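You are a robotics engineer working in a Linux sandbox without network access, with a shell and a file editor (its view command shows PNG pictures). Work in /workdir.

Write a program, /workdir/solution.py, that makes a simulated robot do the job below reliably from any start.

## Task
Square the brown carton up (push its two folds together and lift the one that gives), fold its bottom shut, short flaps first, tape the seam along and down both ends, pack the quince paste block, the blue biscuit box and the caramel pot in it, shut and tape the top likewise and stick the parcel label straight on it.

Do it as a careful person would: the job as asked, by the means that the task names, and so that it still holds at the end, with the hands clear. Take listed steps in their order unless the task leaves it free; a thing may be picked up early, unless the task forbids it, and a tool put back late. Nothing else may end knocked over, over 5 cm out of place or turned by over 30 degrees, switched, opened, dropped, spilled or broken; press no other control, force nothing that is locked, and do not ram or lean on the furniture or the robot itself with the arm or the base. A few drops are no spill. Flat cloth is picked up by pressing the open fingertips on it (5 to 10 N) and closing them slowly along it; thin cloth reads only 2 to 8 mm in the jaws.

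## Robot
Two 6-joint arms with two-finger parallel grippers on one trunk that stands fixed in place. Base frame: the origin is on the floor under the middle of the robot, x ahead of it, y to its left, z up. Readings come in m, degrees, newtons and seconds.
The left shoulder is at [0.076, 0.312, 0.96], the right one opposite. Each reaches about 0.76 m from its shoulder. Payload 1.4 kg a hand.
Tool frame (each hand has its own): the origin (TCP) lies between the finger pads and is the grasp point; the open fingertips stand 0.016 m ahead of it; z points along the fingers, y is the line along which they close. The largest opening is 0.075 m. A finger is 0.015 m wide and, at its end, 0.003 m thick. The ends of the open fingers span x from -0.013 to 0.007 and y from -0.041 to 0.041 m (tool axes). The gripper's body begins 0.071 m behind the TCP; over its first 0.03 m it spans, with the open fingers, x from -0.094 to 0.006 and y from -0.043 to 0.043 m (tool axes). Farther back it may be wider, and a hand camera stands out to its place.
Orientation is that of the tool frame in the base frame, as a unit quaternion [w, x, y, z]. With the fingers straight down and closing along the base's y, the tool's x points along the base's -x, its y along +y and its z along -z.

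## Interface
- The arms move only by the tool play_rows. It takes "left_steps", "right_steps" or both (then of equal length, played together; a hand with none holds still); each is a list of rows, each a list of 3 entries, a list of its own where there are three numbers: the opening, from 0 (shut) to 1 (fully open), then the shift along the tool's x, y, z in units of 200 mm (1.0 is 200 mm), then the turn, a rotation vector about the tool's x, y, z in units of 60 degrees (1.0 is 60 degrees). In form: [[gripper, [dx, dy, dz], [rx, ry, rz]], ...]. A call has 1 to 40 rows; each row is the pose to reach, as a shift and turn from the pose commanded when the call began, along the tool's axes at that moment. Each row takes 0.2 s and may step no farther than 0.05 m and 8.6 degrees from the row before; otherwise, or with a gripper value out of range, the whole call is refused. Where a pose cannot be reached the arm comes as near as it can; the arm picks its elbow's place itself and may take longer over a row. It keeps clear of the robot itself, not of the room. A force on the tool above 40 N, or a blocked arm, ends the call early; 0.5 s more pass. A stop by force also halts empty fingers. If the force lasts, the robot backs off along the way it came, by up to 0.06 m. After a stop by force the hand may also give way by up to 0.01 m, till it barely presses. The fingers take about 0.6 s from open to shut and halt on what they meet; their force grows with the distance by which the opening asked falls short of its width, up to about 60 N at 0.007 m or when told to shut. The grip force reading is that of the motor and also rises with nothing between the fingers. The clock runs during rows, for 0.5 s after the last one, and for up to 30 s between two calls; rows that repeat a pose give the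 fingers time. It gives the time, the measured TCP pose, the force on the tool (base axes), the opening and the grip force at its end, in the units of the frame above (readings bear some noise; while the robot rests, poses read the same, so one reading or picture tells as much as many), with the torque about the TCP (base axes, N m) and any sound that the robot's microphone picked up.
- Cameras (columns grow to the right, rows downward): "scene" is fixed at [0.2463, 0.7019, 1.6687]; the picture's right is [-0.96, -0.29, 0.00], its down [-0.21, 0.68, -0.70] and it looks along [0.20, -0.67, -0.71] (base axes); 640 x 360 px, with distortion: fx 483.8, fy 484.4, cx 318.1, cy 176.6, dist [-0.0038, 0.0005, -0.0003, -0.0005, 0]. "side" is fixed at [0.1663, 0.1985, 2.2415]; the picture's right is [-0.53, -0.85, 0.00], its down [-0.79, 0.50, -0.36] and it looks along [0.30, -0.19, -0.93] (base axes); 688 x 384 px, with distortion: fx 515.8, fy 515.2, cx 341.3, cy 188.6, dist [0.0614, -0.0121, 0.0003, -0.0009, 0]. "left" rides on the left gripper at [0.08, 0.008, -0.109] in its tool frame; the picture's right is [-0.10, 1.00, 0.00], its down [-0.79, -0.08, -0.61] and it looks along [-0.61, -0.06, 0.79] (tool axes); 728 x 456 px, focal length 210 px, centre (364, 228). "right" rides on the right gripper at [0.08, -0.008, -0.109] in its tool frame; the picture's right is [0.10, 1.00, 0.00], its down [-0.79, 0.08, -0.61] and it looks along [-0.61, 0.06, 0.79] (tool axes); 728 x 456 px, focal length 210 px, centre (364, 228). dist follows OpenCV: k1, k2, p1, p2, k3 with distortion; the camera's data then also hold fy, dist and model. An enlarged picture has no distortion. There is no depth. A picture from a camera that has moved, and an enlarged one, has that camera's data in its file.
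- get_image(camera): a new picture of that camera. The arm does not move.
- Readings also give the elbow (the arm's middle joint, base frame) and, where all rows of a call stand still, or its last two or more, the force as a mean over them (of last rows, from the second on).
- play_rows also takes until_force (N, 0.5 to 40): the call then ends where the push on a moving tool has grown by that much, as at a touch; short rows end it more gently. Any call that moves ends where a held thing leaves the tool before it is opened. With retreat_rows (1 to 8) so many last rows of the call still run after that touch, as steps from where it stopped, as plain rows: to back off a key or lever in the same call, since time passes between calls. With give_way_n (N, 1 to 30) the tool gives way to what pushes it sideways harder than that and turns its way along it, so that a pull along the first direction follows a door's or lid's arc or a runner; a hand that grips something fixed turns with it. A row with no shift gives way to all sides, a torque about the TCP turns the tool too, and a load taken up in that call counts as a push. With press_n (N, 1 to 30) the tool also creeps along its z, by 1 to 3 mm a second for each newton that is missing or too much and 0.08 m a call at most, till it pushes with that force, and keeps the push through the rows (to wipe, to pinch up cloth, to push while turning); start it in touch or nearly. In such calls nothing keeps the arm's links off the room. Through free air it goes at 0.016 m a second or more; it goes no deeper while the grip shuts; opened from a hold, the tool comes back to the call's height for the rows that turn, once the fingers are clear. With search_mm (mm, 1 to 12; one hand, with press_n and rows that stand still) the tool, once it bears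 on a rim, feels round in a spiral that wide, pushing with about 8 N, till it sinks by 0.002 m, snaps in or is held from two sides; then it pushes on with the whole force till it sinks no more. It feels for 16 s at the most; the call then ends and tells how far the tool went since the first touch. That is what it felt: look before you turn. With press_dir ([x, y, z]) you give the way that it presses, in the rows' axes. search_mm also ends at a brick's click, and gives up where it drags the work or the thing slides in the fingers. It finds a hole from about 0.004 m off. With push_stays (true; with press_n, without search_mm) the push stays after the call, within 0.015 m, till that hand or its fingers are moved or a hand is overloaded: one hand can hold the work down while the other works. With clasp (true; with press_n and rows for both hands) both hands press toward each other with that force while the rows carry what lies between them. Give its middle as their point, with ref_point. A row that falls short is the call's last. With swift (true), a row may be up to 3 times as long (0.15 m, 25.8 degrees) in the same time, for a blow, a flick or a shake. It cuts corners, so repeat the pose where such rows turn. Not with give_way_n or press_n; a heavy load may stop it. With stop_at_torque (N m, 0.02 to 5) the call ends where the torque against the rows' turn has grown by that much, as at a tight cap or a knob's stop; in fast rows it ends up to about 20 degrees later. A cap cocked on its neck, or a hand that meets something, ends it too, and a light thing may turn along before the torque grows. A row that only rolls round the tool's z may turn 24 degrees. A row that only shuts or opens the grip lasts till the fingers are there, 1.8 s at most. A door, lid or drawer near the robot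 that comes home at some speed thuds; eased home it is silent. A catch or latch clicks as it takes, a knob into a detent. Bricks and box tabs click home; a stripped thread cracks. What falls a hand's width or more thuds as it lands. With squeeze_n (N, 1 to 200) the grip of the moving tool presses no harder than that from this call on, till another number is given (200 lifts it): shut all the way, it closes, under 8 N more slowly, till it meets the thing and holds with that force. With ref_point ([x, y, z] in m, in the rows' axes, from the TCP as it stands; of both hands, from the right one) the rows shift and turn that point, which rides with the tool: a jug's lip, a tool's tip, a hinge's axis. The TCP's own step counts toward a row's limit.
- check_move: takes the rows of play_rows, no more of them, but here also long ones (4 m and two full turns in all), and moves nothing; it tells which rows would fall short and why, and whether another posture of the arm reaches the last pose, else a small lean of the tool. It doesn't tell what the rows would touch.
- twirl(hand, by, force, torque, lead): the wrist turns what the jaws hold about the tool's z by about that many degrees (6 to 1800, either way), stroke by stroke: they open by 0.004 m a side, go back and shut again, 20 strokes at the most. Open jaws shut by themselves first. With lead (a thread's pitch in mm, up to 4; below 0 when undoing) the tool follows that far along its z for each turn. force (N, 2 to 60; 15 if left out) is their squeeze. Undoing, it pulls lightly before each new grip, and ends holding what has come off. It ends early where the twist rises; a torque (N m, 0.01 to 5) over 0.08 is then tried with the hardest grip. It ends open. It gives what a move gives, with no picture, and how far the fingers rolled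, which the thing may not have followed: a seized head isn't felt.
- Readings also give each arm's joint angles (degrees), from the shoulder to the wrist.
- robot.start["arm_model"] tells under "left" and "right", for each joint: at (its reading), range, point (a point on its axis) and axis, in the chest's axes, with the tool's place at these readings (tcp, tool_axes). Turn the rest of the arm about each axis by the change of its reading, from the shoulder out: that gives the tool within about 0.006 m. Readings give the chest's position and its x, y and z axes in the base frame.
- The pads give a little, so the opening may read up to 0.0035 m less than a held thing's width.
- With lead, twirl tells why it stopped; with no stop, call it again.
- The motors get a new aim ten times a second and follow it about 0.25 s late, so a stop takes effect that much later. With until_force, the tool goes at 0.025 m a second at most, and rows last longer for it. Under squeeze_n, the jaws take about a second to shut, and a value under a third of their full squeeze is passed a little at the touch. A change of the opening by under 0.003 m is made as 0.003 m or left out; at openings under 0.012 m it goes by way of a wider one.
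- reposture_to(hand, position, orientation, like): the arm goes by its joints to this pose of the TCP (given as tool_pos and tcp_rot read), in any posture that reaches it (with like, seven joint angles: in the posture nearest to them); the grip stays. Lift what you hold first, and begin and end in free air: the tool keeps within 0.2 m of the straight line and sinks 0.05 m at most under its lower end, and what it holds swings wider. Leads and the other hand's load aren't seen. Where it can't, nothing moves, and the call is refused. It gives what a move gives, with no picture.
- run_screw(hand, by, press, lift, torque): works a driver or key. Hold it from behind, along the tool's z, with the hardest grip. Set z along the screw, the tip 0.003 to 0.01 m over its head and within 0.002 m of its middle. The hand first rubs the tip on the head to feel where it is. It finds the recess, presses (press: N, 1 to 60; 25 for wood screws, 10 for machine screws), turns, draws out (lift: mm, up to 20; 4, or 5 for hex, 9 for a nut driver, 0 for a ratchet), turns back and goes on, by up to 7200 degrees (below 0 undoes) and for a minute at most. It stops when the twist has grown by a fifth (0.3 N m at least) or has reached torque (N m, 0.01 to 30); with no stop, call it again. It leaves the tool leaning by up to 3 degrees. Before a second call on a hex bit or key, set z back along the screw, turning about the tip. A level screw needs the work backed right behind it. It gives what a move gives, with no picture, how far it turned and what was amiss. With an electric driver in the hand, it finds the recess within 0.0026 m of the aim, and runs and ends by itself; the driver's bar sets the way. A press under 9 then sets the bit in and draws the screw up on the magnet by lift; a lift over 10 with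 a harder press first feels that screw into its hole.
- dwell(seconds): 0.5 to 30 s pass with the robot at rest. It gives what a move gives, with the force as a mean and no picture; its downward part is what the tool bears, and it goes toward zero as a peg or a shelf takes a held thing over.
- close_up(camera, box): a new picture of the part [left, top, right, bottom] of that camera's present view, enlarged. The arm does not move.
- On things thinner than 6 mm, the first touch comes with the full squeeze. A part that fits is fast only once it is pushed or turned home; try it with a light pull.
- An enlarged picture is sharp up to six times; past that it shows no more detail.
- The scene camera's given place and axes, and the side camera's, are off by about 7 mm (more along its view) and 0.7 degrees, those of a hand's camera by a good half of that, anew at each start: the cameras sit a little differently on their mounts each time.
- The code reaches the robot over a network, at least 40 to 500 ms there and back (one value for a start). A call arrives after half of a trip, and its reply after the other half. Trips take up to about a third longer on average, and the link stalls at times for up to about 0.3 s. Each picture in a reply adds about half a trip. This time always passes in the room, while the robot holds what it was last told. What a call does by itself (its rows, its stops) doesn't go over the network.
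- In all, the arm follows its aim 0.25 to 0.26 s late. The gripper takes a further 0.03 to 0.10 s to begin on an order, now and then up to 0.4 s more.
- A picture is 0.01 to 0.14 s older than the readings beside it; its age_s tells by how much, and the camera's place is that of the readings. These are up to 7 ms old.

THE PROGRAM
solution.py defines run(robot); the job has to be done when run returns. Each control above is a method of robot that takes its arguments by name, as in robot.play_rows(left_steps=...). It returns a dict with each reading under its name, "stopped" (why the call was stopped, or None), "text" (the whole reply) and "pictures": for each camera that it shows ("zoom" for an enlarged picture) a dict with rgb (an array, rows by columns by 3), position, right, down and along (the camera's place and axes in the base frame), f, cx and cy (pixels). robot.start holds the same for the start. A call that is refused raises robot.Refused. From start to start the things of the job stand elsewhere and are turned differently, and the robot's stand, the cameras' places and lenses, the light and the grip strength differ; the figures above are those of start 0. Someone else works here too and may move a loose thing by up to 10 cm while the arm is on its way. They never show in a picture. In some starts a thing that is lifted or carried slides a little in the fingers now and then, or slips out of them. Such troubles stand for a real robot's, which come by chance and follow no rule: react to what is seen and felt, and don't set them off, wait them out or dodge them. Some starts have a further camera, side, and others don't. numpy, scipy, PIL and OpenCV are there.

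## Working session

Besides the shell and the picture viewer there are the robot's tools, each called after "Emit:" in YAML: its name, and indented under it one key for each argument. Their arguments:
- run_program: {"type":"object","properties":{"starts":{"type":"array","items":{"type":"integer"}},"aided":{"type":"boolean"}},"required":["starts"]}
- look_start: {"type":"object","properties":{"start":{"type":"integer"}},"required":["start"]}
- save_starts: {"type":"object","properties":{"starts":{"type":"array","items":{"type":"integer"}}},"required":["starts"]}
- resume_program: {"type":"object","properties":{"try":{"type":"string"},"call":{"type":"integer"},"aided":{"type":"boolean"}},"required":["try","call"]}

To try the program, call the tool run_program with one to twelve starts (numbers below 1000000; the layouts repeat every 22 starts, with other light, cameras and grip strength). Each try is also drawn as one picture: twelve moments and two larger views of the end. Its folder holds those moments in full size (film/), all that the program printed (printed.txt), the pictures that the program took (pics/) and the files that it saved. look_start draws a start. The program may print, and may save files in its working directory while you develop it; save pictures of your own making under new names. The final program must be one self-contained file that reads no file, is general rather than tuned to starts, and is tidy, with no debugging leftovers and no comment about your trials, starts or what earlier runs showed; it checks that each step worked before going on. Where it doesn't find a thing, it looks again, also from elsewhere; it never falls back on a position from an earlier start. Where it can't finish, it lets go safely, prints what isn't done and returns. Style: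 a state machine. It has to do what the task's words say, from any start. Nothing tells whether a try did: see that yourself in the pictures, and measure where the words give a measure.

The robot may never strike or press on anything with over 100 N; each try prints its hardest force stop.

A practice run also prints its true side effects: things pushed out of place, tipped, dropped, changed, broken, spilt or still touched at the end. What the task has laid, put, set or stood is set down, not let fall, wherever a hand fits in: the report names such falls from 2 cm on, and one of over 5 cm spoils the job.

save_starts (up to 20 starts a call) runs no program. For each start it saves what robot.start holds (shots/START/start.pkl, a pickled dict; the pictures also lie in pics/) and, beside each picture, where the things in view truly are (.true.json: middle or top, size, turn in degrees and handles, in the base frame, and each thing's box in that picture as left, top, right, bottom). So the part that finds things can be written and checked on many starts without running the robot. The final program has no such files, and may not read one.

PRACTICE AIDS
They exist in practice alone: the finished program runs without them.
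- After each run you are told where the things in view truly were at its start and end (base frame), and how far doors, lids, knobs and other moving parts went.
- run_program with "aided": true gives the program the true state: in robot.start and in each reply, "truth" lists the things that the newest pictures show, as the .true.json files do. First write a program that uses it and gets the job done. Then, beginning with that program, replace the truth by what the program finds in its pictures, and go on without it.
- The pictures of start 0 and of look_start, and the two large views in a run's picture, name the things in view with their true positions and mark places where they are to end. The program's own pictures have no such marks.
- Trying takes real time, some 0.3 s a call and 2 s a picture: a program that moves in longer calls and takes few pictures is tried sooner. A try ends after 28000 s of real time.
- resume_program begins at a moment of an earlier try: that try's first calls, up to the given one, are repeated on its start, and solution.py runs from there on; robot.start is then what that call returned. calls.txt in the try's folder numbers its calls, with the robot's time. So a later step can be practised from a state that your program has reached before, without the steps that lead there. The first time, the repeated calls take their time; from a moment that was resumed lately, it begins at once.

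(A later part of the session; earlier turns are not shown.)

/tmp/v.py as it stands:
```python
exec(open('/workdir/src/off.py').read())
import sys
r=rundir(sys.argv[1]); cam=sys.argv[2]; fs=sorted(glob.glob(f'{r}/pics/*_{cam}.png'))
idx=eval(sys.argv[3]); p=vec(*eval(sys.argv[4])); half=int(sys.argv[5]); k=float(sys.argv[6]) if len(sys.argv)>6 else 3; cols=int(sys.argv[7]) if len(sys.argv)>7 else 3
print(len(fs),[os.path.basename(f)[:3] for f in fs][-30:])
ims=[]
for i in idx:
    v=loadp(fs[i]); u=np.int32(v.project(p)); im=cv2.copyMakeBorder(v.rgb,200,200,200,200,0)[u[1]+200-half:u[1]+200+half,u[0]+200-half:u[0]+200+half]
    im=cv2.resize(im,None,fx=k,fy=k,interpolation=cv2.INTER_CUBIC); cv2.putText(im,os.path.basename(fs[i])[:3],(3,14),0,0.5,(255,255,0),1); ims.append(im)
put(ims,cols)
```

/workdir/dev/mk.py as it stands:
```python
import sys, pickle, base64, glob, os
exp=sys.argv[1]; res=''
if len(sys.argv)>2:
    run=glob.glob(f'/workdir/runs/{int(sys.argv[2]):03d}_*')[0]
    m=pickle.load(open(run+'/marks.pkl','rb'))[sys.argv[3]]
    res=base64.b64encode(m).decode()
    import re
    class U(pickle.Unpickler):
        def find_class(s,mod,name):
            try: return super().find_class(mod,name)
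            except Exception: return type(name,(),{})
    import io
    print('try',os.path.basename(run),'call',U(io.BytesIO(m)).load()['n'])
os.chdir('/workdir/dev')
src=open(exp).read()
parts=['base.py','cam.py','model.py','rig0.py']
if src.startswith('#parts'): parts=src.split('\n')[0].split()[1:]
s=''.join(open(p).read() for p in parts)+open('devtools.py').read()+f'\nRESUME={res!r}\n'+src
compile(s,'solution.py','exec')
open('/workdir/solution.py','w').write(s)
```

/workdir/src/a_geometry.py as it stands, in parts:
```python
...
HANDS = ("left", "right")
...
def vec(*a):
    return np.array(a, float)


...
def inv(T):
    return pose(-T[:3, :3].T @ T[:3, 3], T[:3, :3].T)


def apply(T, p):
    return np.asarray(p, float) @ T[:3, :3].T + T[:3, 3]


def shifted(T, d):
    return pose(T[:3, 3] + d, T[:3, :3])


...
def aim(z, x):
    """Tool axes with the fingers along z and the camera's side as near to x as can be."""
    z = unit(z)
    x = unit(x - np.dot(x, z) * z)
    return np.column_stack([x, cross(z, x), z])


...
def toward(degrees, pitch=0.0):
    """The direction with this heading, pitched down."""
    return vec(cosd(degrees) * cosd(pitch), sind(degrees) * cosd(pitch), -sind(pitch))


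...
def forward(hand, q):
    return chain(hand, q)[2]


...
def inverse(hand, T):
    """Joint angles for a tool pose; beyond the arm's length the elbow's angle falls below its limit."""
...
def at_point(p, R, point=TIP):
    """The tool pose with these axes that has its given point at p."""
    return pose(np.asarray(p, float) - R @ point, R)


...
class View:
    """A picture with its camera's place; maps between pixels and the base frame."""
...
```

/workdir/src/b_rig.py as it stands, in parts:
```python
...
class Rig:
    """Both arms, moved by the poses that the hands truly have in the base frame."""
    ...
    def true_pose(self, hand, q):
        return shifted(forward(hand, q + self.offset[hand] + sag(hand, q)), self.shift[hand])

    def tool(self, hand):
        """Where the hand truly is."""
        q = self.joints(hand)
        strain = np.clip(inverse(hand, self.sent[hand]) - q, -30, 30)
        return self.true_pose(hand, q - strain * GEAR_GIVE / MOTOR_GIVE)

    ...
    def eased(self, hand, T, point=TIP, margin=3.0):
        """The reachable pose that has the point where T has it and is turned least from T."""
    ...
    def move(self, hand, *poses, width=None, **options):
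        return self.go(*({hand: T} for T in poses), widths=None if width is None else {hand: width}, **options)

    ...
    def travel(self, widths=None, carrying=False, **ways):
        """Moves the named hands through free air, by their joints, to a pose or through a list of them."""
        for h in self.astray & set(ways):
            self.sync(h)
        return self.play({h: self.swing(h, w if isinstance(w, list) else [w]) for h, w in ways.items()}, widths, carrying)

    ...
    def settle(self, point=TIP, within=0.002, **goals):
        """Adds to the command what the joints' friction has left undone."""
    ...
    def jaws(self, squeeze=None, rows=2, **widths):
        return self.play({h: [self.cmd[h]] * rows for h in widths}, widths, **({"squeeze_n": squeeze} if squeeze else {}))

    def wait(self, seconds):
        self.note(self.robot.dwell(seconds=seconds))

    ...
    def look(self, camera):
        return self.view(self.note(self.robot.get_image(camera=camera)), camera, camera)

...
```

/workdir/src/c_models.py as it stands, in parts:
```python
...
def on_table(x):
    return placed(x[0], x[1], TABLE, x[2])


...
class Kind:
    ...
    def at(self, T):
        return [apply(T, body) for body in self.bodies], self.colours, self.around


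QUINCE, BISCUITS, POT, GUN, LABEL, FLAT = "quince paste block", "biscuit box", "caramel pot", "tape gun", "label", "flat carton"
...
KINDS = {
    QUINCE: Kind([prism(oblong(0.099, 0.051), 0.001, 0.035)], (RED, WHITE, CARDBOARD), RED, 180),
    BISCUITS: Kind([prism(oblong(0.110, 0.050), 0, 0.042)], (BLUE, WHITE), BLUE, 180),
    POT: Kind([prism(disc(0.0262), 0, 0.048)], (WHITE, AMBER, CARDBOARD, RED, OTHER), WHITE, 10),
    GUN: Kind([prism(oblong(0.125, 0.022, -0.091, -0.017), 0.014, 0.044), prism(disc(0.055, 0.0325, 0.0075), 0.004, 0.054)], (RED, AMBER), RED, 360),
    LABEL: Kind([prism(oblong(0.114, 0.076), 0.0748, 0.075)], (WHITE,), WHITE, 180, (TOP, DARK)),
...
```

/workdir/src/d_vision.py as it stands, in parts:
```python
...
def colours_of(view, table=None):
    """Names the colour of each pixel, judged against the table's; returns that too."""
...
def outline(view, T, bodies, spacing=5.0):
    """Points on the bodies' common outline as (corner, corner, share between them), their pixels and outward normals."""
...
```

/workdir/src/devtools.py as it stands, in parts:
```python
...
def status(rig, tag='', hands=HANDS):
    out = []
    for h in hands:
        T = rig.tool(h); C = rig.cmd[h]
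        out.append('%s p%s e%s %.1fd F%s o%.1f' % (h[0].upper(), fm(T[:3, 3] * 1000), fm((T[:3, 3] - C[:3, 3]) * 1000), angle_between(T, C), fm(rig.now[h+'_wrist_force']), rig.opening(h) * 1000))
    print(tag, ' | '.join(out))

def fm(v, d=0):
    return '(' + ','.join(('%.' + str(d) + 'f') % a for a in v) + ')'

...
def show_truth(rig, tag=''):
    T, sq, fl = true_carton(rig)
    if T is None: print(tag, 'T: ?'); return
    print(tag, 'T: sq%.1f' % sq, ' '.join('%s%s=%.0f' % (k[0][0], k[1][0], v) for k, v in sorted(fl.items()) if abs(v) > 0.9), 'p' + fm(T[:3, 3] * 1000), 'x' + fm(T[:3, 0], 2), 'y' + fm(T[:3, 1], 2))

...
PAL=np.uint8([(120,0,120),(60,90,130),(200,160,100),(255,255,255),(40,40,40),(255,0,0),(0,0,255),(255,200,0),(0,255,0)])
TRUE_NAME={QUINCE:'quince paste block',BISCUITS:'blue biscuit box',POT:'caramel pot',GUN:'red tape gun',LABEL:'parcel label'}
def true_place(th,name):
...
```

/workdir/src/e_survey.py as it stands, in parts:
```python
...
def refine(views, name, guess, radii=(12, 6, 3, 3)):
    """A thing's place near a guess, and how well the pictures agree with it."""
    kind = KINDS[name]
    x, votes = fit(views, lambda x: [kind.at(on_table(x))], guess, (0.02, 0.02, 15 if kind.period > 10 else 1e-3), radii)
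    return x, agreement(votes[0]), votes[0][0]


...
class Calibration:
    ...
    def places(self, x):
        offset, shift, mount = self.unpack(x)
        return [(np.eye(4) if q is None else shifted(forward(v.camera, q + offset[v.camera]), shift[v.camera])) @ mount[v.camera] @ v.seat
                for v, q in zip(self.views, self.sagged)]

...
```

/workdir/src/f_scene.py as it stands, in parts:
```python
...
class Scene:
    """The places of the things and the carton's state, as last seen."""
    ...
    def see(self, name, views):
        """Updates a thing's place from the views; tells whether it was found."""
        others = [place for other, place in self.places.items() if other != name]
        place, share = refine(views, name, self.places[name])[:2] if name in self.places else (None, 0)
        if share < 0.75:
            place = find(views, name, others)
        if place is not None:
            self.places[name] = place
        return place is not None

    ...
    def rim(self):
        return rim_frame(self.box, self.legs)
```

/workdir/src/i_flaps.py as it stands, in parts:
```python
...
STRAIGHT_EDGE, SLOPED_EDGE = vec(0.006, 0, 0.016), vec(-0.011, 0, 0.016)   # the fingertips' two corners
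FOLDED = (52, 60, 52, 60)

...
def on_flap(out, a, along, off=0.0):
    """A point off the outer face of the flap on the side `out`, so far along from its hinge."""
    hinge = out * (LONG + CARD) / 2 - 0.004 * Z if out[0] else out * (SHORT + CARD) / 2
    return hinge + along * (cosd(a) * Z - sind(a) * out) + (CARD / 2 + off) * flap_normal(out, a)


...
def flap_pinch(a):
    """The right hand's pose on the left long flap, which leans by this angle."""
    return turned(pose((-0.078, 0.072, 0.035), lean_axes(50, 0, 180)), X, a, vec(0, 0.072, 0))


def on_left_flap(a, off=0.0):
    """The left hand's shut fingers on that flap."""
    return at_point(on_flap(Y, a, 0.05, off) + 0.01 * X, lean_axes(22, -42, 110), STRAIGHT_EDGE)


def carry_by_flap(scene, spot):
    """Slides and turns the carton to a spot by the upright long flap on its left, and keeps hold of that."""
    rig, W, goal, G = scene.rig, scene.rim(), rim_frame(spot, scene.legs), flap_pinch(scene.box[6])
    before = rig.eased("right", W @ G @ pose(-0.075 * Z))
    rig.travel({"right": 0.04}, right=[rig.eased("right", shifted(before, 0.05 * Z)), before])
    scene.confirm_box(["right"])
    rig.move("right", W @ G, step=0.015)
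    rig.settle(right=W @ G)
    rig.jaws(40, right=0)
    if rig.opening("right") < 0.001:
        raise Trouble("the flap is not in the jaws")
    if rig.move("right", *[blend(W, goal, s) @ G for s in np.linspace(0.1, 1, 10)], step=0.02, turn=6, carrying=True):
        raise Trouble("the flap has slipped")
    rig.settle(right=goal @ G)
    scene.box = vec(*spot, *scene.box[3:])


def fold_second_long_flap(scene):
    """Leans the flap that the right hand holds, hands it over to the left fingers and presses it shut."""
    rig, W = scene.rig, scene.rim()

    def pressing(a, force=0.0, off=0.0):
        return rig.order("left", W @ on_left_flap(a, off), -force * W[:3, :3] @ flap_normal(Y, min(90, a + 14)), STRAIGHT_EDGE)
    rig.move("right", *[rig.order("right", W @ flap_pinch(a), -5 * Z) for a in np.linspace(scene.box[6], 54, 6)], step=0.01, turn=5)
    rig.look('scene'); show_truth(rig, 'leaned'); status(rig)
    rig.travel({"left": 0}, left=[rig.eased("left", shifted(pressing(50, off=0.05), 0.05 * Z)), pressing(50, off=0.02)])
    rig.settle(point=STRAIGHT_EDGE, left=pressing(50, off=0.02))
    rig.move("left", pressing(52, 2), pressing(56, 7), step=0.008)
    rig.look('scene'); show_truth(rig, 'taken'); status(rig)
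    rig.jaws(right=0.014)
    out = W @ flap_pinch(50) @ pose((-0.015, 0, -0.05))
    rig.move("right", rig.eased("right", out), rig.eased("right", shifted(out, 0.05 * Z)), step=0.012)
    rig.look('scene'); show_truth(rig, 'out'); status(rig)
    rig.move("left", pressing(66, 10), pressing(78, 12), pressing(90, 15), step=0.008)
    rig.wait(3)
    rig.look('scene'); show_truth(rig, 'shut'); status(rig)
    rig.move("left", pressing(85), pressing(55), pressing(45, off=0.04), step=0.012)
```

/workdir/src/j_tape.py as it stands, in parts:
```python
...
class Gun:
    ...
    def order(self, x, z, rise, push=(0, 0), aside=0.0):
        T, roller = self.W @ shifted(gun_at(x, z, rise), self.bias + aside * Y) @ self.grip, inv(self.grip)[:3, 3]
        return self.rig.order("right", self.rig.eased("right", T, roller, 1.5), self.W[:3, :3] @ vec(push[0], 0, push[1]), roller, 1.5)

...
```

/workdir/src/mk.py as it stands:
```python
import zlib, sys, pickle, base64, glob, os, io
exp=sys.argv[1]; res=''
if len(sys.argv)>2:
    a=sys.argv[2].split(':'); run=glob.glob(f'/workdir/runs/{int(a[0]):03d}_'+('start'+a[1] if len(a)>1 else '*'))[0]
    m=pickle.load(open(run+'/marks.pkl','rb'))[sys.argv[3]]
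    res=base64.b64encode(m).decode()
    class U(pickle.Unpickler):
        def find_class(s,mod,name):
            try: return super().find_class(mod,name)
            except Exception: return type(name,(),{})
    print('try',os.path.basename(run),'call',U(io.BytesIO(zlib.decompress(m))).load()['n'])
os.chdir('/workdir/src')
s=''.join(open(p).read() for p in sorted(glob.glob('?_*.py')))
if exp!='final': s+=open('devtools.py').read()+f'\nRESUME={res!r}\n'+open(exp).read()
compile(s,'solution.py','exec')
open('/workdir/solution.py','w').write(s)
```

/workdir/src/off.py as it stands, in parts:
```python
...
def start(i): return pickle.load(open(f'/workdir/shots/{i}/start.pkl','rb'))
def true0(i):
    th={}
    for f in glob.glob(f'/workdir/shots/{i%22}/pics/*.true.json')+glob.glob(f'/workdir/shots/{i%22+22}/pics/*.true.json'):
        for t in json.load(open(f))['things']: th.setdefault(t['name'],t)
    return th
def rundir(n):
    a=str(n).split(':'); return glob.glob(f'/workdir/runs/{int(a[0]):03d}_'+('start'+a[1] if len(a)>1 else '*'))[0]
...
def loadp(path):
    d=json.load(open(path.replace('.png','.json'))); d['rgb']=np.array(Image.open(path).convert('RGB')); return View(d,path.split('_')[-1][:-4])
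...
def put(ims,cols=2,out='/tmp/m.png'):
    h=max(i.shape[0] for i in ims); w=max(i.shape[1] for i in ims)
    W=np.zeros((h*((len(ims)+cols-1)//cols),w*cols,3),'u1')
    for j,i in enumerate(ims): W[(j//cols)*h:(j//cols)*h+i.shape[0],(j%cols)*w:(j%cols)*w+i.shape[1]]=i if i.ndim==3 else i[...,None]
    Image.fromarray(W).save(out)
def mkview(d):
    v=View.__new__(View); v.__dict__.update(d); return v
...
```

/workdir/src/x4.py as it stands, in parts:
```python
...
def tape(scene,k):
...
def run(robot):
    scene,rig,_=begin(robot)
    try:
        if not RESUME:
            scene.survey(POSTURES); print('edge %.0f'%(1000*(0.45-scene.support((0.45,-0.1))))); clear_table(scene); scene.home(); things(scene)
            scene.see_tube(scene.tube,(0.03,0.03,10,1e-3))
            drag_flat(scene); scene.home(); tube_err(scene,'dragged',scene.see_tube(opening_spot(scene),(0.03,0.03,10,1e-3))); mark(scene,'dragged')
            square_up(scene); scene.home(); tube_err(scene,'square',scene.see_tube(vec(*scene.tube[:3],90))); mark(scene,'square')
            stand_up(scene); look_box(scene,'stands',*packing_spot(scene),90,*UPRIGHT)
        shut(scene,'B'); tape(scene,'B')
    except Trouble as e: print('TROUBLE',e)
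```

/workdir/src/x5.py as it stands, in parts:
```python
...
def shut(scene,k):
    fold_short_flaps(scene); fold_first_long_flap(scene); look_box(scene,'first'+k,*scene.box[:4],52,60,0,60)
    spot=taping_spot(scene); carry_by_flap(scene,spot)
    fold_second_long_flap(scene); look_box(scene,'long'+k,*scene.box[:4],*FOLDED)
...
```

Emit:
resume_program:
  try: "057_start13"
  call: 111
  aided: true

```text
start 13: the program ran to its end; ended at 307 s after 81 calls; force stops 0; side effects: none; picture: runs/060_start13/film.png
truly, at the start (base frame, m): brown carton middle [0.475, -0.08, 0.742], turned -90.0 degrees; quince paste block middle [0.361, 0.182, 0.758], turned -178.0 degrees; brown carton inside top [0.43, -0.08, 0.813], turned -90.0 degrees; blue biscuit box middle [0.61, 0.275, 0.761], turned -114.0 degrees; caramel pot middle [0.45, 0.358, 0.764], turned 125.0 degrees; parcel label middle [0.665, 0.11, 0.815], turned -90.0 degrees; brown carton front bottom flap middle [0.389, -0.08, 0.742], turned to 0.0 degrees (shut 90.0, open 0.0); brown carton left bottom flap middle [0.393, -0.045, 0.748], turned to 0.0 degrees (shut 90.0, open 0.0); brown carton back bottom flap middle [0.389, -0.22, 0.751], turned to 0.0 degrees (shut 90.0, open 0.0); brown carton right bottom flap middle [0.393, -0.255, 0.744], turned to -0.0 degrees (shut 90.0, open 0.0); brown carton left wall middle [0.475, -0.045, 0.748], turned to 2.0 degrees (shut 90.0, open 0.0); brown carton back wall middle [0.475, -0.22, 0.751], turned to 178.0 degrees (shut 90.0, open 0.0); brown carton right wall middle [0.475, -0.255, 0.744], turned to 2.0 degrees (shut 90.0, open 0.0); brown carton left top flap middle [0.557, -0.045, 0.748], turned to 0.0 degrees (shut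 90.0, open 0.0); brown carton front top flap middle [0.561, -0.08, 0.742], turned to 0.0 degrees (shut 90.0, open 0.0); brown carton back top flap middle [0.561, -0.22, 0.751], turned to 0.0 degrees (shut 90.0, open 0.0)
truly, at the end (base frame, m): brown carton middle [0.404, -0.176, 0.861], turned 154.0 degrees; quince paste block middle [0.538, 0.365, 0.758], turned -90.0 degrees; brown carton inside top [0.372, -0.24, 0.906], turned 154.0 degrees; blue biscuit box middle [0.61, 0.275, 0.761], turned -114.0 degrees; caramel pot middle [0.45, 0.358, 0.764], turned 125.0 degrees; parcel label middle [0.665, 0.11, 0.815], turned -90.0 degrees; brown carton back bottom flap middle [0.35, -0.279, 0.935], turned to 49.2 degrees (shut 90.0, open 0.0); brown carton front bottom flap middle [0.397, -0.189, 0.945], turned to 23.8 degrees (shut 90.0, open 0.0); brown carton right bottom flap middle [0.307, -0.208, 0.91], turned to 87.2 degrees (shut 90.0, open 0.0); brown carton left bottom flap middle [0.435, -0.271, 0.911], turned to 86.1 degrees (shut 90.0, open 0.0); brown carton back wall middle [0.338, -0.304, 0.861], turned to 90.7 degrees (shut 90.0, open 0.0); brown carton right wall middle [0.275, -0.192, 0.861], turned to 89.3 degrees (shut 90.0, open 0.0); brown carton left wall middle [0.466, -0.287, 0.861], turned to 89.3 degrees (shut 90.0, open 0.0); brown carton back top flap middle [0.339, -0.301, 0.775], turned to 4.3 degrees (shut 90.0, open 0.0); brown carton right top flap middle [0.275, -0.192, 0.779], turned to 0.0 degrees (shut 90.0, open 0.0); brown carton left top flap middle [0.466, -0.287, 0.779], turned to 1.0 degrees (shut 90.0, open 0.0)
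truly, parts that move: brown carton front bottom flap turns from 90 (shut) to 0 (open) degrees: 0 at the start, -1.5 to 45 on the way, 23.8 at the end; brown carton left bottom flap turns from 90 (shut) to 0 (open) degrees: 0 at the start, 0 to 87.4 on the way, 86.1 at the end; brown carton back bottom flap turns from 90 (shut) to 0 (open) degrees: 0 at the start, 0 to 51.6 on the way, 49.2 at the end; brown carton right bottom flap turns from 90 (shut) to 0 (open) degrees: -0 at the start, -0 to 87.9 on the way, 87.2 at the end; brown carton left wall turns from 90 (shut) to 0 (open) degrees: 2 at the start, 2 to 89.4 on the way, 89.3 at the end; brown carton back wall turns from 90 (shut) to 0 (open) degrees: 178 at the start, 90.5 to 178 on the way, 90.7 at the end; brown carton right wall turns from 90 (shut) to 0 (open) degrees: 2 at the start, 2 to 89.4 on the way, 89.3 at the end; brown carton left top flap turns from 90 (shut) to 0 (open) degrees: 0 at the start, 0 to 1 on the way, 1 at the end
   spot (0.43,-0.19,-13.00) 8.0
   confirm (-1,1,2) 0.87
leaned T: sq89.4 bb=49 bt=-10 fb=45 lb=87 rb=87 p(431,-196,869) x(0.03,0.10,-0.99) y(0.97,-0.25,0.00)
 L p(336,276,1076) e(1,-1,1) 0.5d F(1,0,1) o34.4 | R p(371,-130,946) e(30,12,57) 11.4d F(-7,2,24) o3.5
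taken T: sq88.7 bb=50 fb=45 lb=87 lt=1 rb=88 p(429,-210,863) x(0.01,0.04,-1.00) y(0.97,-0.25,0.00)
 L p(448,-153,956) e(26,-5,45) 8.8d F(4,0,5) o0.0 | R p(370,-140,935) e(29,2,47) 10.7d F(-9,0,26) o3.4
out T: sq89.3 bb=49 fb=21 lb=86 lt=1 rb=87 p(386,-216,875) x(0.13,0.21,-0.97) y(0.85,-0.53,-0.00)
 L p(427,-151,933) e(5,-4,22) 3.4d F(1,0,2) o0.0 | R p(326,-157,1005) e(-2,-3,-7) 1.5d F(0,-1,-2) o13.6
shut T: sq89.3 bb=49 fb=24 lb=86 lt=1 rb=87 p(372,-238,861) x(0.00,0.00,-1.00) y(0.90,-0.44,-0.00)
 L p(399,-104,824) e(2,-1,4) 0.8d F(-1,1,-1) o0.0 | R p(326,-157,1005) e(-2,-2,-7) 1.4d F(1,0,-1) o13.6
longB box (371,-240,-26,91,49,86,24,87) e (8,2,0,-1,-0,-26,2,-29)  a0.77
MARK longB 138 t 253.5
TROUBLE the tape gun doesn't stay in its place
```

```bash
cd /workdir/src; python3 - <<'E'
s=open('i_flaps.py').read()
i=s.index('def on_left_flap'); j=s.index('def carry_by_flap')
s=s[:i]+'''def on_left_flap(a):
    """The left hand over that flap: one fingertip lies on it, the other is hooked behind its edge."""
    return at_point(on_flap(Y, a, 0.05) + 0.01 * X, aim(toward(-35, 47), -Z), HOOKING_TIP)


'''+s[j:]
s=s.replace('FOLDED = (52','HOOKING_TIP = STRAIGHT_EDGE + 0.018 * Y\nFOLDED = (52')
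i=s.index('def fold_second_long_flap')
s=s[:i]+'''def fold_second_long_flap(scene):
    """Leans the flap that the right hand holds, hands it over to the left fingers and presses it shut."""
    rig, W = scene.rig, scene.rim()

    def pressing(a, force=0.0, up=0.0):
        return rig.order("left", shifted(W @ on_left_flap(a), up * Z), -force * Z, HOOKING_TIP)
    rig.move("right", *[rig.order("right", W @ flap_pinch(a), -min(8, 4 + a / 8) * Z) for a in np.linspace(scene.box[6], 54, 6)], step=0.01, turn=5)
    rig.look('scene'); show_truth(rig, 'leaned'); status(rig)
    slid = apply(rig.tool("right") @ inv(flap_pinch(0)), on_flap(Y, 0, 0.05)) - apply(W, on_flap(Y, 48, 0.05))
    print('slid', fm(1000 * slid))
    W = shifted(W, (slid @ W[:3, 1]) * W[:3, 1])
    over = pressing(48, up=slid[2] + 0.016)
    rig.travel({"left": 0.036}, left=[rig.eased("left", shifted(over, 0.06 * Z - 0.03 * W[:3, 0] + 0.03 * W[:3, 1])), over])
    rig.settle(left=over)
    rig.move("left", pressing(48, 2), pressing(52, 7), step=0.008)
    rig.look('scene'); show_truth(rig, 'taken'); status(rig)
    rig.move("right", W @ flap_pinch(54), step=0.01)
    rig.jaws(right=0.018)
    rig.move("right", *[rig.eased("right", W @ shifted(flap_pinch(52), d)) for d in (vec(-0.02, -0.01, 0.01), vec(-0.06, -0.025, 0.025), vec(-0.06, -0.05, 0.07))], step=0.012)
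    rig.look('scene'); show_truth(rig, 'out'); status(rig)
    rig.move("left", pressing(62, 10), pressing(76, 11), pressing(90, 14), step=0.008)
    rig.wait(3)
    rig.look('scene'); show_truth(rig, 'shut'); status(rig)
    rig.move("left", pressing(85), pressing(55), pressing(45, up=0.06), step=0.012)
'''
open('i_flaps.py','w').write(s)
E
python3 mk.py x5.py 57:13 firstB; ls ../runs/060_start13/*.pkl; python3 /tmp/v.py 60 right "[-4,-3,-2,-1]" "(0.45,-0.55,0.77)" 190 1 4
```

```text
try 057_start13 call 111
../runs/060_start13/marks.pkl
../runs/060_start13/v114.pkl
../runs/060_start13/v138.pkl
15 ['136', '139', '164', '166', '172', '176', '181', '186', '190', '195', '200', '204', '209', '212', '216']Traceback (most recent call last):
  File "/tmp/v.py", line 9, in <module>
    im=cv2.resize(im,None,fx=k,fy=k,interpolation=cv2.INTER_CUBIC); cv2.putText(im,os.path.basename(fs[i])[:3],(3,14),0,0.5,(255,255,0),1); ims.append(im)
cv2.error: OpenCV(4.12.0) /io/opencv/modules/imgproc/src/resize.cpp:4208: error: (-215:Assertion failed) !ssize.empty() in function 'resize'
```

Emit:
resume_program:
  try: "057_start13"
  call: 111
  aided: true

```text
start 13: the program ran to its end; ended at 305 s after 75 calls; force stops 0; side effects: none; picture: runs/061_start13/film.png
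truly, at the start (base frame, m): brown carton middle [0.475, -0.08, 0.742], turned -90.0 degrees; quince paste block middle [0.361, 0.182, 0.758], turned -178.0 degrees; brown carton inside top [0.43, -0.08, 0.813], turned -90.0 degrees; blue biscuit box middle [0.61, 0.275, 0.761], turned -114.0 degrees; caramel pot middle [0.45, 0.358, 0.764], turned 125.0 degrees; parcel label middle [0.665, 0.11, 0.815], turned -90.0 degrees; brown carton front bottom flap middle [0.389, -0.08, 0.742], turned to 0.0 degrees (shut 90.0, open 0.0); brown carton left bottom flap middle [0.393, -0.045, 0.748], turned to 0.0 degrees (shut 90.0, open 0.0); brown carton back bottom flap middle [0.389, -0.22, 0.751], turned to 0.0 degrees (shut 90.0, open 0.0); brown carton right bottom flap middle [0.393, -0.255, 0.744], turned to -0.0 degrees (shut 90.0, open 0.0); brown carton left wall middle [0.475, -0.045, 0.748], turned to 2.0 degrees (shut 90.0, open 0.0); brown carton back wall middle [0.475, -0.22, 0.751], turned to 178.0 degrees (shut 90.0, open 0.0); brown carton right wall middle [0.475, -0.255, 0.744], turned to 2.0 degrees (shut 90.0, open 0.0); brown carton left top flap middle [0.557, -0.045, 0.748], turned to 0.0 degrees (shut 90.0, open 0.0); brown carton front top flap middle [0.561, -0.08, 0.742], turned to 0.0 degrees (shut 90.0, open 0.0); brown carton back top flap middle [0.561, -0.22, 0.751], turned to 0.0 degrees (shut 90.0, open 0.0)
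truly, at the end (base frame, m): brown carton middle [0.453, -0.154, 0.861], turned 158.0 degrees; quince paste block middle [0.538, 0.365, 0.758], turned -90.0 degrees; brown carton inside top [0.427, -0.221, 0.906], turned 158.0 degrees; blue biscuit box middle [0.61, 0.275, 0.761], turned -114.0 degrees; caramel pot middle [0.45, 0.358, 0.764], turned 125.0 degrees; parcel label middle [0.665, 0.11, 0.815], turned -90.0 degrees; brown carton back bottom flap middle [0.409, -0.261, 0.935], turned to 50.2 degrees (shut 90.0, open 0.0); brown carton right bottom flap middle [0.36, -0.194, 0.91], turned to 87.2 degrees (shut 90.0, open 0.0); brown carton back wall middle [0.399, -0.287, 0.861], turned to 90.6 degrees (shut 90.0, open 0.0); brown carton front bottom flap middle [0.443, -0.18, 0.935], turned to 51.0 degrees (shut 90.0, open 0.0); brown carton left bottom flap middle [0.492, -0.246, 0.91], turned to 87.2 degrees (shut 90.0, open 0.0); brown carton right wall middle [0.327, -0.181, 0.861], turned to 89.4 degrees (shut 90.0, open 0.0); brown carton left wall middle [0.525, -0.26, 0.861], turned to 89.4 degrees (shut 90.0, open 0.0); brown carton back top flap middle [0.4, -0.285, 0.775], turned to 3.6 degrees (shut 90.0, open 0.0); brown carton right top flap middle [0.327, -0.181, 0.779], turned to 0.0 degrees (shut 90.0, open 0.0); brown carton left top flap middle [0.525, -0.26, 0.779], turned to 1.0 degrees (shut 90.0, open 0.0)
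truly, parts that move: brown carton front bottom flap turns from 90 (shut) to 0 (open) degrees: 0 at the start, -1.4 to 90.3 on the way, 51 at the end; brown carton left bottom flap turns from 90 (shut) to 0 (open) degrees: 0 at the start, 0 to 90 on the way, 87.2 at the end; brown carton back bottom flap turns from 90 (shut) to 0 (open) degrees: 0 at the start, 0 to 52 on the way, 50.2 at the end; brown carton right bottom flap turns from 90 (shut) to 0 (open) degrees: -0 at the start, -0 to 90 on the way, 87.2 at the end; brown carton left wall turns from 90 (shut) to 0 (open) degrees: 2 at the start, 2 to 89.7 on the way, 89.4 at the end; brown carton back wall turns from 90 (shut) to 0 (open) degrees: 178 at the start, 90.3 to 178 on the way, 90.6 at the end; brown carton right wall turns from 90 (shut) to 0 (open) degrees: 2 at the start, 2 to 89.7 on the way, 89.4 at the end; brown carton left top flap turns from 90 (shut) to 0 (open) degrees: 0 at the start, 0 to 1 on the way, 1 at the end
   spot (0.43,-0.21,-16.00) 8.0
   confirm (-1,0,2) 0.87
leaned T: sq89.3 bb=50 bt=-4 fb=45 lb=87 rb=87 p(429,-219,867) x(0.02,0.07,-1.00) y(0.96,-0.29,-0.00)
 L p(336,276,1076) e(1,-1,1) 0.5d F(1,0,1) o34.4 | R p(372,-148,942) e(46,17,77) 16.6d F(-8,3,28) o3.5
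slid (4,-3,10)
taken T: sq88.5 bb=50 bt=12 fb=45 lb=88 rb=88 p(428,-228,861) x(0.00,0.01,-1.00) y(0.96,-0.27,0.00)
 L p(428,-199,970) e(19,-33,68) 13.9d F(1,-4,8) o34.7 | R p(370,-154,932) e(44,11,68) 15.5d F(-6,3,26) o3.2
out T: sq88.2 bb=50 bt=4 fb=37 ft=-1 lb=87 rb=88 p(417,-237,861) x(0.00,0.00,-1.00) y(0.96,-0.29,0.00)
 L p(421,-201,973) e(12,-36,71) 13.7d F(-2,1,9) o35.0 | R p(293,-179,1001) e(-2,0,-3) 0.4d F(0,1,-2) o18.6
shut T: sq89.7 bb=50 bt=4 fb=90 ft=4 lb=90 rb=90 p(417,-222,861) x(-0.00,0.00,-1.00) y(0.94,-0.35,-0.00)
 L p(422,-205,939) e(43,-61,119) 23.7d F(-1,0,16) o34.2 | R p(293,-179,1001) e(-2,1,-3) 0.3d F(1,2,-0) o18.6
longB box (426,-220,-22,91,50,87,51,87) e (7,1,0,-0,1,-18,2,-17)  a0.83
MARK longB 138 t 256.2
TROUBLE the tape gun doesn't stay in its place
```

```bash
cd /workdir/src; cat > /tmp/t.py <<'E'
exec(open('/workdir/src/off.py').read())
r=rundir(61); st=pickle.loads(zlib.decompress(pickle.load(open(r+'/marks.pkl','rb'))['longB']))
print(st['scene']['places'][GUN], st['rig']['offset']['right'], true0(13).get('red tape gun'))
fs=sorted(glob.glob(r+'/pics/*_right.png')); print([f[-13:-10] for f in fs])
ims=[loadp(f).rgb for f in fs[2:6]]
put(ims,2)
E
python3 /tmp/t.py; sed -n 139,160p ../runs/061_start13/calls.txt | tr '\n' ';'
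```

```text
[ 0.5218 -0.4621 10.5192] [-0.4584 -0.3496  0.3102 -0.4422 -0.968   1.4483] None
['136', '139', '164', '166', '170', '174', '179', '181', '185', '190', '194', '198', '203', '206', '210']
139 259.9 s play_rows;140 260.1 s get_image;141 261.7 s play_rows;142 262.6 s play_rows;143 262.8 s get_image;144 264.7 s play_rows;145 267.1 s play_rows;146 267.3 s get_image;147 267.6 s get_image;148 267.9 s get_image;149 268.2 s get_image;150 269.2 s play_rows;151 271.9 s play_rows;152 272.0 s get_image;153 273.7 s play_rows;154 273.9 s get_image;155 275.9 s play_rows;156 278.1 s play_rows;157 278.3 s get_image;158 278.6 s get_image;159 278.9 s get_image;160 279.2 s get_image;
```

View /tmp/m.png

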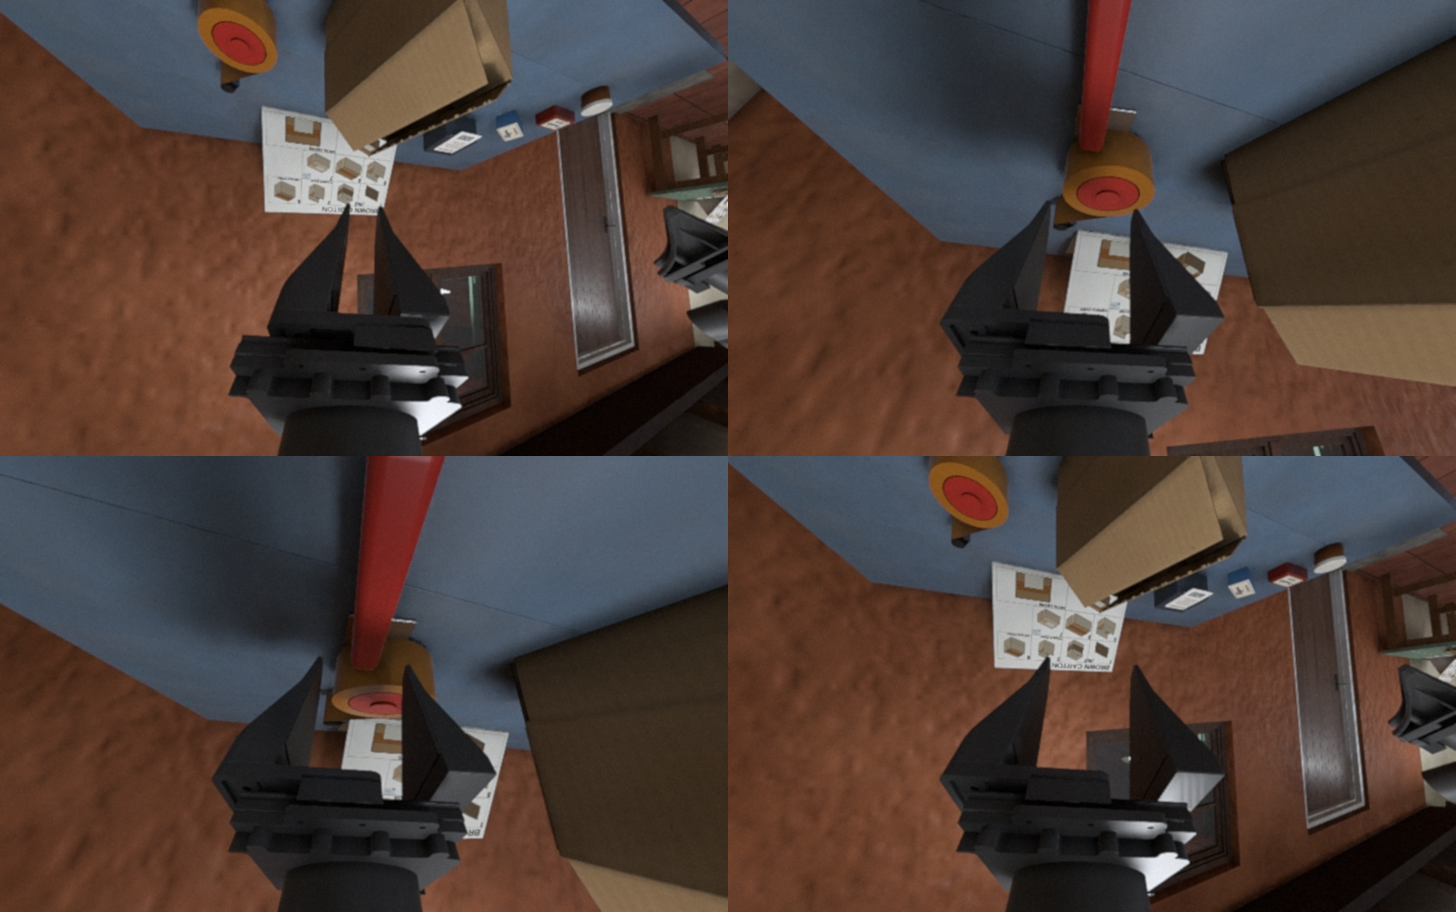

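```bash
cd /workdir/src; cat >> off.py <<'E'
def state(n,markname):
    st=pickle.loads(zlib.decompress(pickle.load(open(rundir(n)+'/marks.pkl','rb'))[markname]))
    rig=Rig.__new__(Rig); rig.__dict__.update(st['rig']); scene=Scene(rig); scene.__dict__.update(st['scene']); scene.overview=mkview(st['ov'])
    s0=start(0); rig.seat={h:inv(forward(h,np.delete(s0[h+'_joint angles'],2)))@View(s0['pictures'][h],h).T for h in HANDS}
    return scene,rig
def rebuild(rig,path,camera=None):
    v=loadp(path); cam=v.camera=camera or v.camera; zoomed='zoom' in path
    if cam in HANDS:
        v.seat=rig.seat[cam]; v.joints=inverse(cam,v.T@inv(v.seat)); v.T=rig.true_pose(cam,v.joints)@rig.mount[cam]@v.seat
    else: v.T=rig.mount[cam]@v.seat
    v.colours,_=colours_of(v,rig.table_tone.get(cam) if zoomed else None); return v
def pics(n,cam): return sorted(glob.glob(f'{rundir(n)}/pics/*_{cam}.png'))
def drawn(v,bodies,cls=False):
    im=PAL[v.colours].copy() if cls else v.rgb.copy(); o=outline(v,v.T,bodies)
    if o:
        for p in o[3]: cv2.circle(im,tuple(np.int32(np.round(p))),1,(0,255,0),-1)
    return im
E
cat > /tmp/t.py <<'E'
exec(open('/workdir/src/off.py').read())
scene,rig=state(61,'longB'); fs=pics(61,'right'); ims=[]
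for f in fs[2:5]:
    v=rebuild(rig,f); x,a,n=refine([v],GUN,scene.places[GUN]); print(f[-13:],fm((x-scene.places[GUN])*(1000,1000,1),1),'%.2f'%a,n)
    ims+= [drawn(v,KINDS[GUN].at(on_table(x))[0],True)[:260,150:580]]
    ims+= [drawn(v,KINDS[GUN].at(on_table(x))[0])[:260,150:580]]
put(ims[0::2]+ims[1::2],3)
E
python3 /tmp/t.py
```

```text
164_right.png (-0.5,0.3,-0.7) 0.56 20.0
166_right.png (1.5,-3.7,-0.5) 0.69 43.0
170_right.png (1.1,-4.4,-0.9) 0.65 31.0
```

View /tmp/m.png

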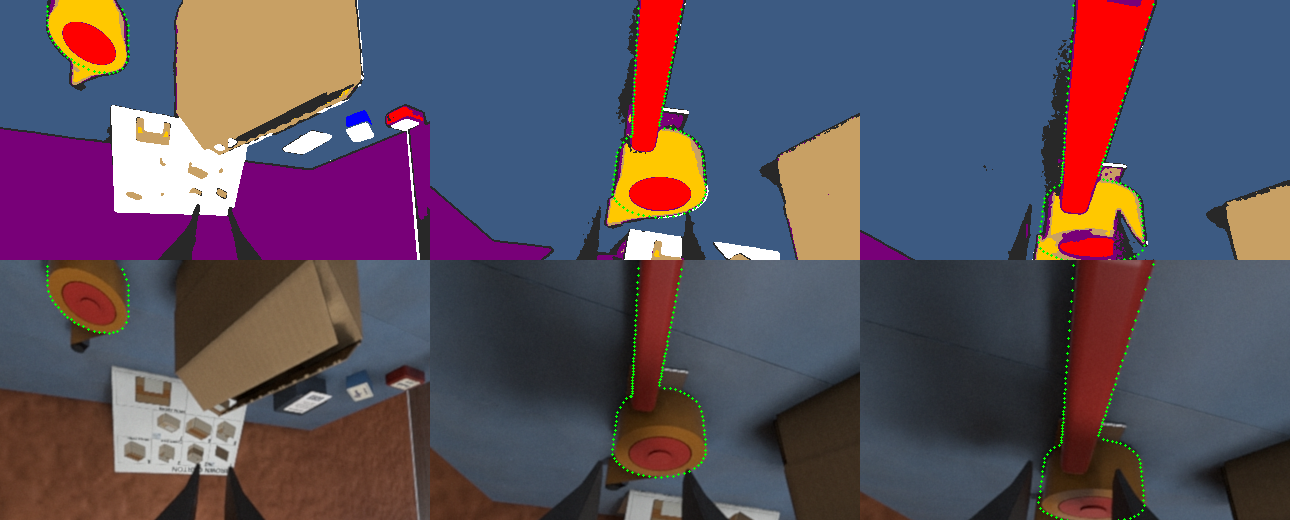

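```bash
cd /workdir/src; python3 - <<'E'
s=open('f_scene.py').read()
s=s.replace("        if share < 0.75:\n","        if share < 0.55:\n")
open('f_scene.py','w').write(s)
s=open('x4.py').read()
s=s.replace("        shut(scene,'B'); tape(scene,'B')","        tape(scene,'B')")
open('x5.py','w').write(s)
E
python3 mk.py x5.py 61:13 longB
```

```text
try 061_start13 call 138
```

Emit:
resume_program:
  try: "061_start13"
  call: 138
  aided: true

```text
start 13: the program ran to its end; ended at 374 s after 63 calls; force stops 0; side effects: none; picture: runs/062_start13/film.png
truly, at the start (base frame, m): brown carton middle [0.475, -0.08, 0.742], turned -90.0 degrees; quince paste block middle [0.361, 0.182, 0.758], turned -178.0 degrees; brown carton inside top [0.43, -0.08, 0.813], turned -90.0 degrees; blue biscuit box middle [0.61, 0.275, 0.761], turned -114.0 degrees; caramel pot middle [0.45, 0.358, 0.764], turned 125.0 degrees; parcel label middle [0.665, 0.11, 0.815], turned -90.0 degrees; brown carton front bottom flap middle [0.389, -0.08, 0.742], turned to 0.0 degrees (shut 90.0, open 0.0); brown carton left bottom flap middle [0.393, -0.045, 0.748], turned to 0.0 degrees (shut 90.0, open 0.0); brown carton back bottom flap middle [0.389, -0.22, 0.751], turned to 0.0 degrees (shut 90.0, open 0.0); brown carton right bottom flap middle [0.393, -0.255, 0.744], turned to -0.0 degrees (shut 90.0, open 0.0); brown carton left wall middle [0.475, -0.045, 0.748], turned to 2.0 degrees (shut 90.0, open 0.0); brown carton back wall middle [0.475, -0.22, 0.751], turned to 178.0 degrees (shut 90.0, open 0.0); brown carton right wall middle [0.475, -0.255, 0.744], turned to 2.0 degrees (shut 90.0, open 0.0); brown carton left top flap middle [0.557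, -0.045, 0.748], turned to 0.0 degrees (shut 90.0, open 0.0); brown carton front top flap middle [0.561, -0.08, 0.742], turned to 0.0 degrees (shut 90.0, open 0.0); brown carton back top flap middle [0.561, -0.22, 0.751], turned to 0.0 degrees (shut 90.0, open 0.0)
truly, at the end (base frame, m): brown carton middle [0.453, -0.151, 0.861], turned 158.0 degrees; quince paste block middle [0.538, 0.365, 0.758], turned -90.0 degrees; brown carton inside top [0.426, -0.217, 0.906], turned 158.0 degrees; blue biscuit box middle [0.61, 0.275, 0.761], turned -114.0 degrees; caramel pot middle [0.45, 0.358, 0.764], turned 125.0 degrees; parcel label middle [0.665, 0.11, 0.815], turned -90.0 degrees; brown carton back bottom flap middle [0.413, -0.251, 0.912], turned to 90.3 degrees (shut 90.0, open 0.0); brown carton right bottom flap middle [0.36, -0.191, 0.908], turned to 90.0 degrees (shut 90.0, open 0.0); brown carton back wall middle [0.399, -0.284, 0.861], turned to 90.1 degrees (shut 90.0, open 0.0); brown carton front bottom flap middle [0.439, -0.184, 0.912], turned to 90.3 degrees (shut 90.0, open 0.0); brown carton left bottom flap middle [0.492, -0.244, 0.908], turned to 90.0 degrees (shut 90.0, open 0.0); brown carton right wall middle [0.327, -0.178, 0.861], turned to 89.9 degrees (shut 90.0, open 0.0); brown carton left wall middle [0.525, -0.257, 0.861], turned to 89.9 degrees (shut 90.0, open 0.0); brown carton back top flap middle [0.4, -0.282, 0.775], turned to 3.9 degrees (shut 90.0, open 0.0); brown carton right top flap middle [0.327, -0.178, 0.779], turned to 0.0 degrees (shut 90.0, open 0.0); brown carton left top flap middle [0.525, -0.257, 0.779], turned to 1.0 degrees (shut 90.0, open 0.0)
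truly, parts that move: brown carton front bottom flap turns from 90 (shut) to 0 (open) degrees: 0 at the start, -1.4 to 90.3 on the way, 90.3 at the end; brown carton left bottom flap turns from 90 (shut) to 0 (open) degrees: 0 at the start, 0 to 90 on the way, 90 at the end; brown carton back bottom flap turns from 90 (shut) to 0 (open) degrees: 0 at the start, 0 to 90.4 on the way, 90.3 at the end; brown carton right bottom flap turns from 90 (shut) to 0 (open) degrees: -0 at the start, -0 to 90 on the way, 90 at the end; brown carton left wall turns from 90 (shut) to 0 (open) degrees: 2 at the start, 2 to 89.9 on the way, 89.9 at the end; brown carton back wall turns from 90 (shut) to 0 (open) degrees: 178 at the start, 90.1 to 178 on the way, 90.1 at the end; brown carton right wall turns from 90 (shut) to 0 (open) degrees: 2 at the start, 2 to 89.9 on the way, 89.9 at the end; brown carton left top flap turns from 90 (shut) to 0 (open) degrees: 0 at the start, 0 to 1 on the way, 1 at the end
   confirm (-7,-2,-1) 0.60
   hold (-53,0,4)
held box (426,-217,-22,90,90,90,90,90) e (10,4,-1,4,-0,0,-3,0)  a0.65
  133,-42 (132,1,-46)  ;   [165 play_rows] heard: rip
  120,-42 (115,2,-40) r ;   [166 play_rows] heard: rip
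  120,-22 (115,-0,-24) rr ;   [167 play_rows] heard: rip
  120,-6 (115,0,-5) rrr ;  120,-4 (116,-3,-3) rrr ;  122,22 (124,-1,22) rrr ;  102,22 (102,0,24) rrr ;   [171 play_rows] heard: rip
  100,14 (100,-5,13) rrrr ;  80,14 (99,-5,14) rrrr ;   [173 play_rows] heard: rip
  60,14 (71,-1,14) rrrrr ;   [174 play_rows] heard: rip
  45,14 (46,0,14) rrrrrr ;   [177 play_rows] heard: rip
  20,14 (11,3,14) rrrrrrr ;   [178 play_rows] heard: rip
  -10,14 (-16,1,14) rrrrrrrr ;   [179 play_rows] heard: rip, rip
  -40,14 (-45,1,12) rrrrrrrrrr ;   [180 play_rows] heard: rip
  -70,14 (-68,-2,12) rrrrrrrrrrr ;   [181 play_rows] heard: rip, rip
  -95,14 (-92,-3,12) rrrrrrrrrrrrr ;  -100,18 (-101,5,14) rrrrrrrrrrrrr ;  -127,16 (-126,2,16) rrrrrrrrrrrrr ;  -125,-12 (-128,1,-12) rrrrrrrrrrrrr ;  -120,-12 (-123,0,-12) rrrrrrrrrrrrr ;  -120,-12 (-122,1,-10) rrrrrrrrrrrrr ;  -120,-32 (-123,1,-28) rrrrrrrrrrrrr ;  -120,-52 (-123,-0,-52) rrrrrrrrrrrrr ;   [189 play_rows] heard: snap
  -120,-52 (-126,3,-58) rrrrrrrrrrrrrs ;  -120,-52 (-130,3,-52) rrrrrrrrrrrrrs ;
tapedB box (426,-218,-22,90,90,90,90,90) e (6,2,0,0,-4,0,2,-7)  a0.94
MARK tapedB 201 t 373.0
```

```bash
cd /workdir/src; cat > /tmp/t.py <<'E'
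exec(open('/workdir/src/off.py').read())
r=rundir(62); print([os.path.basename(f) for f in glob.glob(r+'/*.pkl')])
V,_=pickle.load(open(r+'/v201.pkl','rb')); G,_=pickle.load(open(r+'/gun1B.pkl','rb')); G0,_=pickle.load(open(r+'/gun0.pkl','rb'))
ims=[cv2.resize(d['rgb'],(600,376)) for d in V+G]
put(ims,3)
E
python3 /tmp/t.py
```

```text
['v162.pkl', 'v155.pkl', 'gun0.pkl', 'v201.pkl', 'marks.pkl', 'gun1B.pkl']
```

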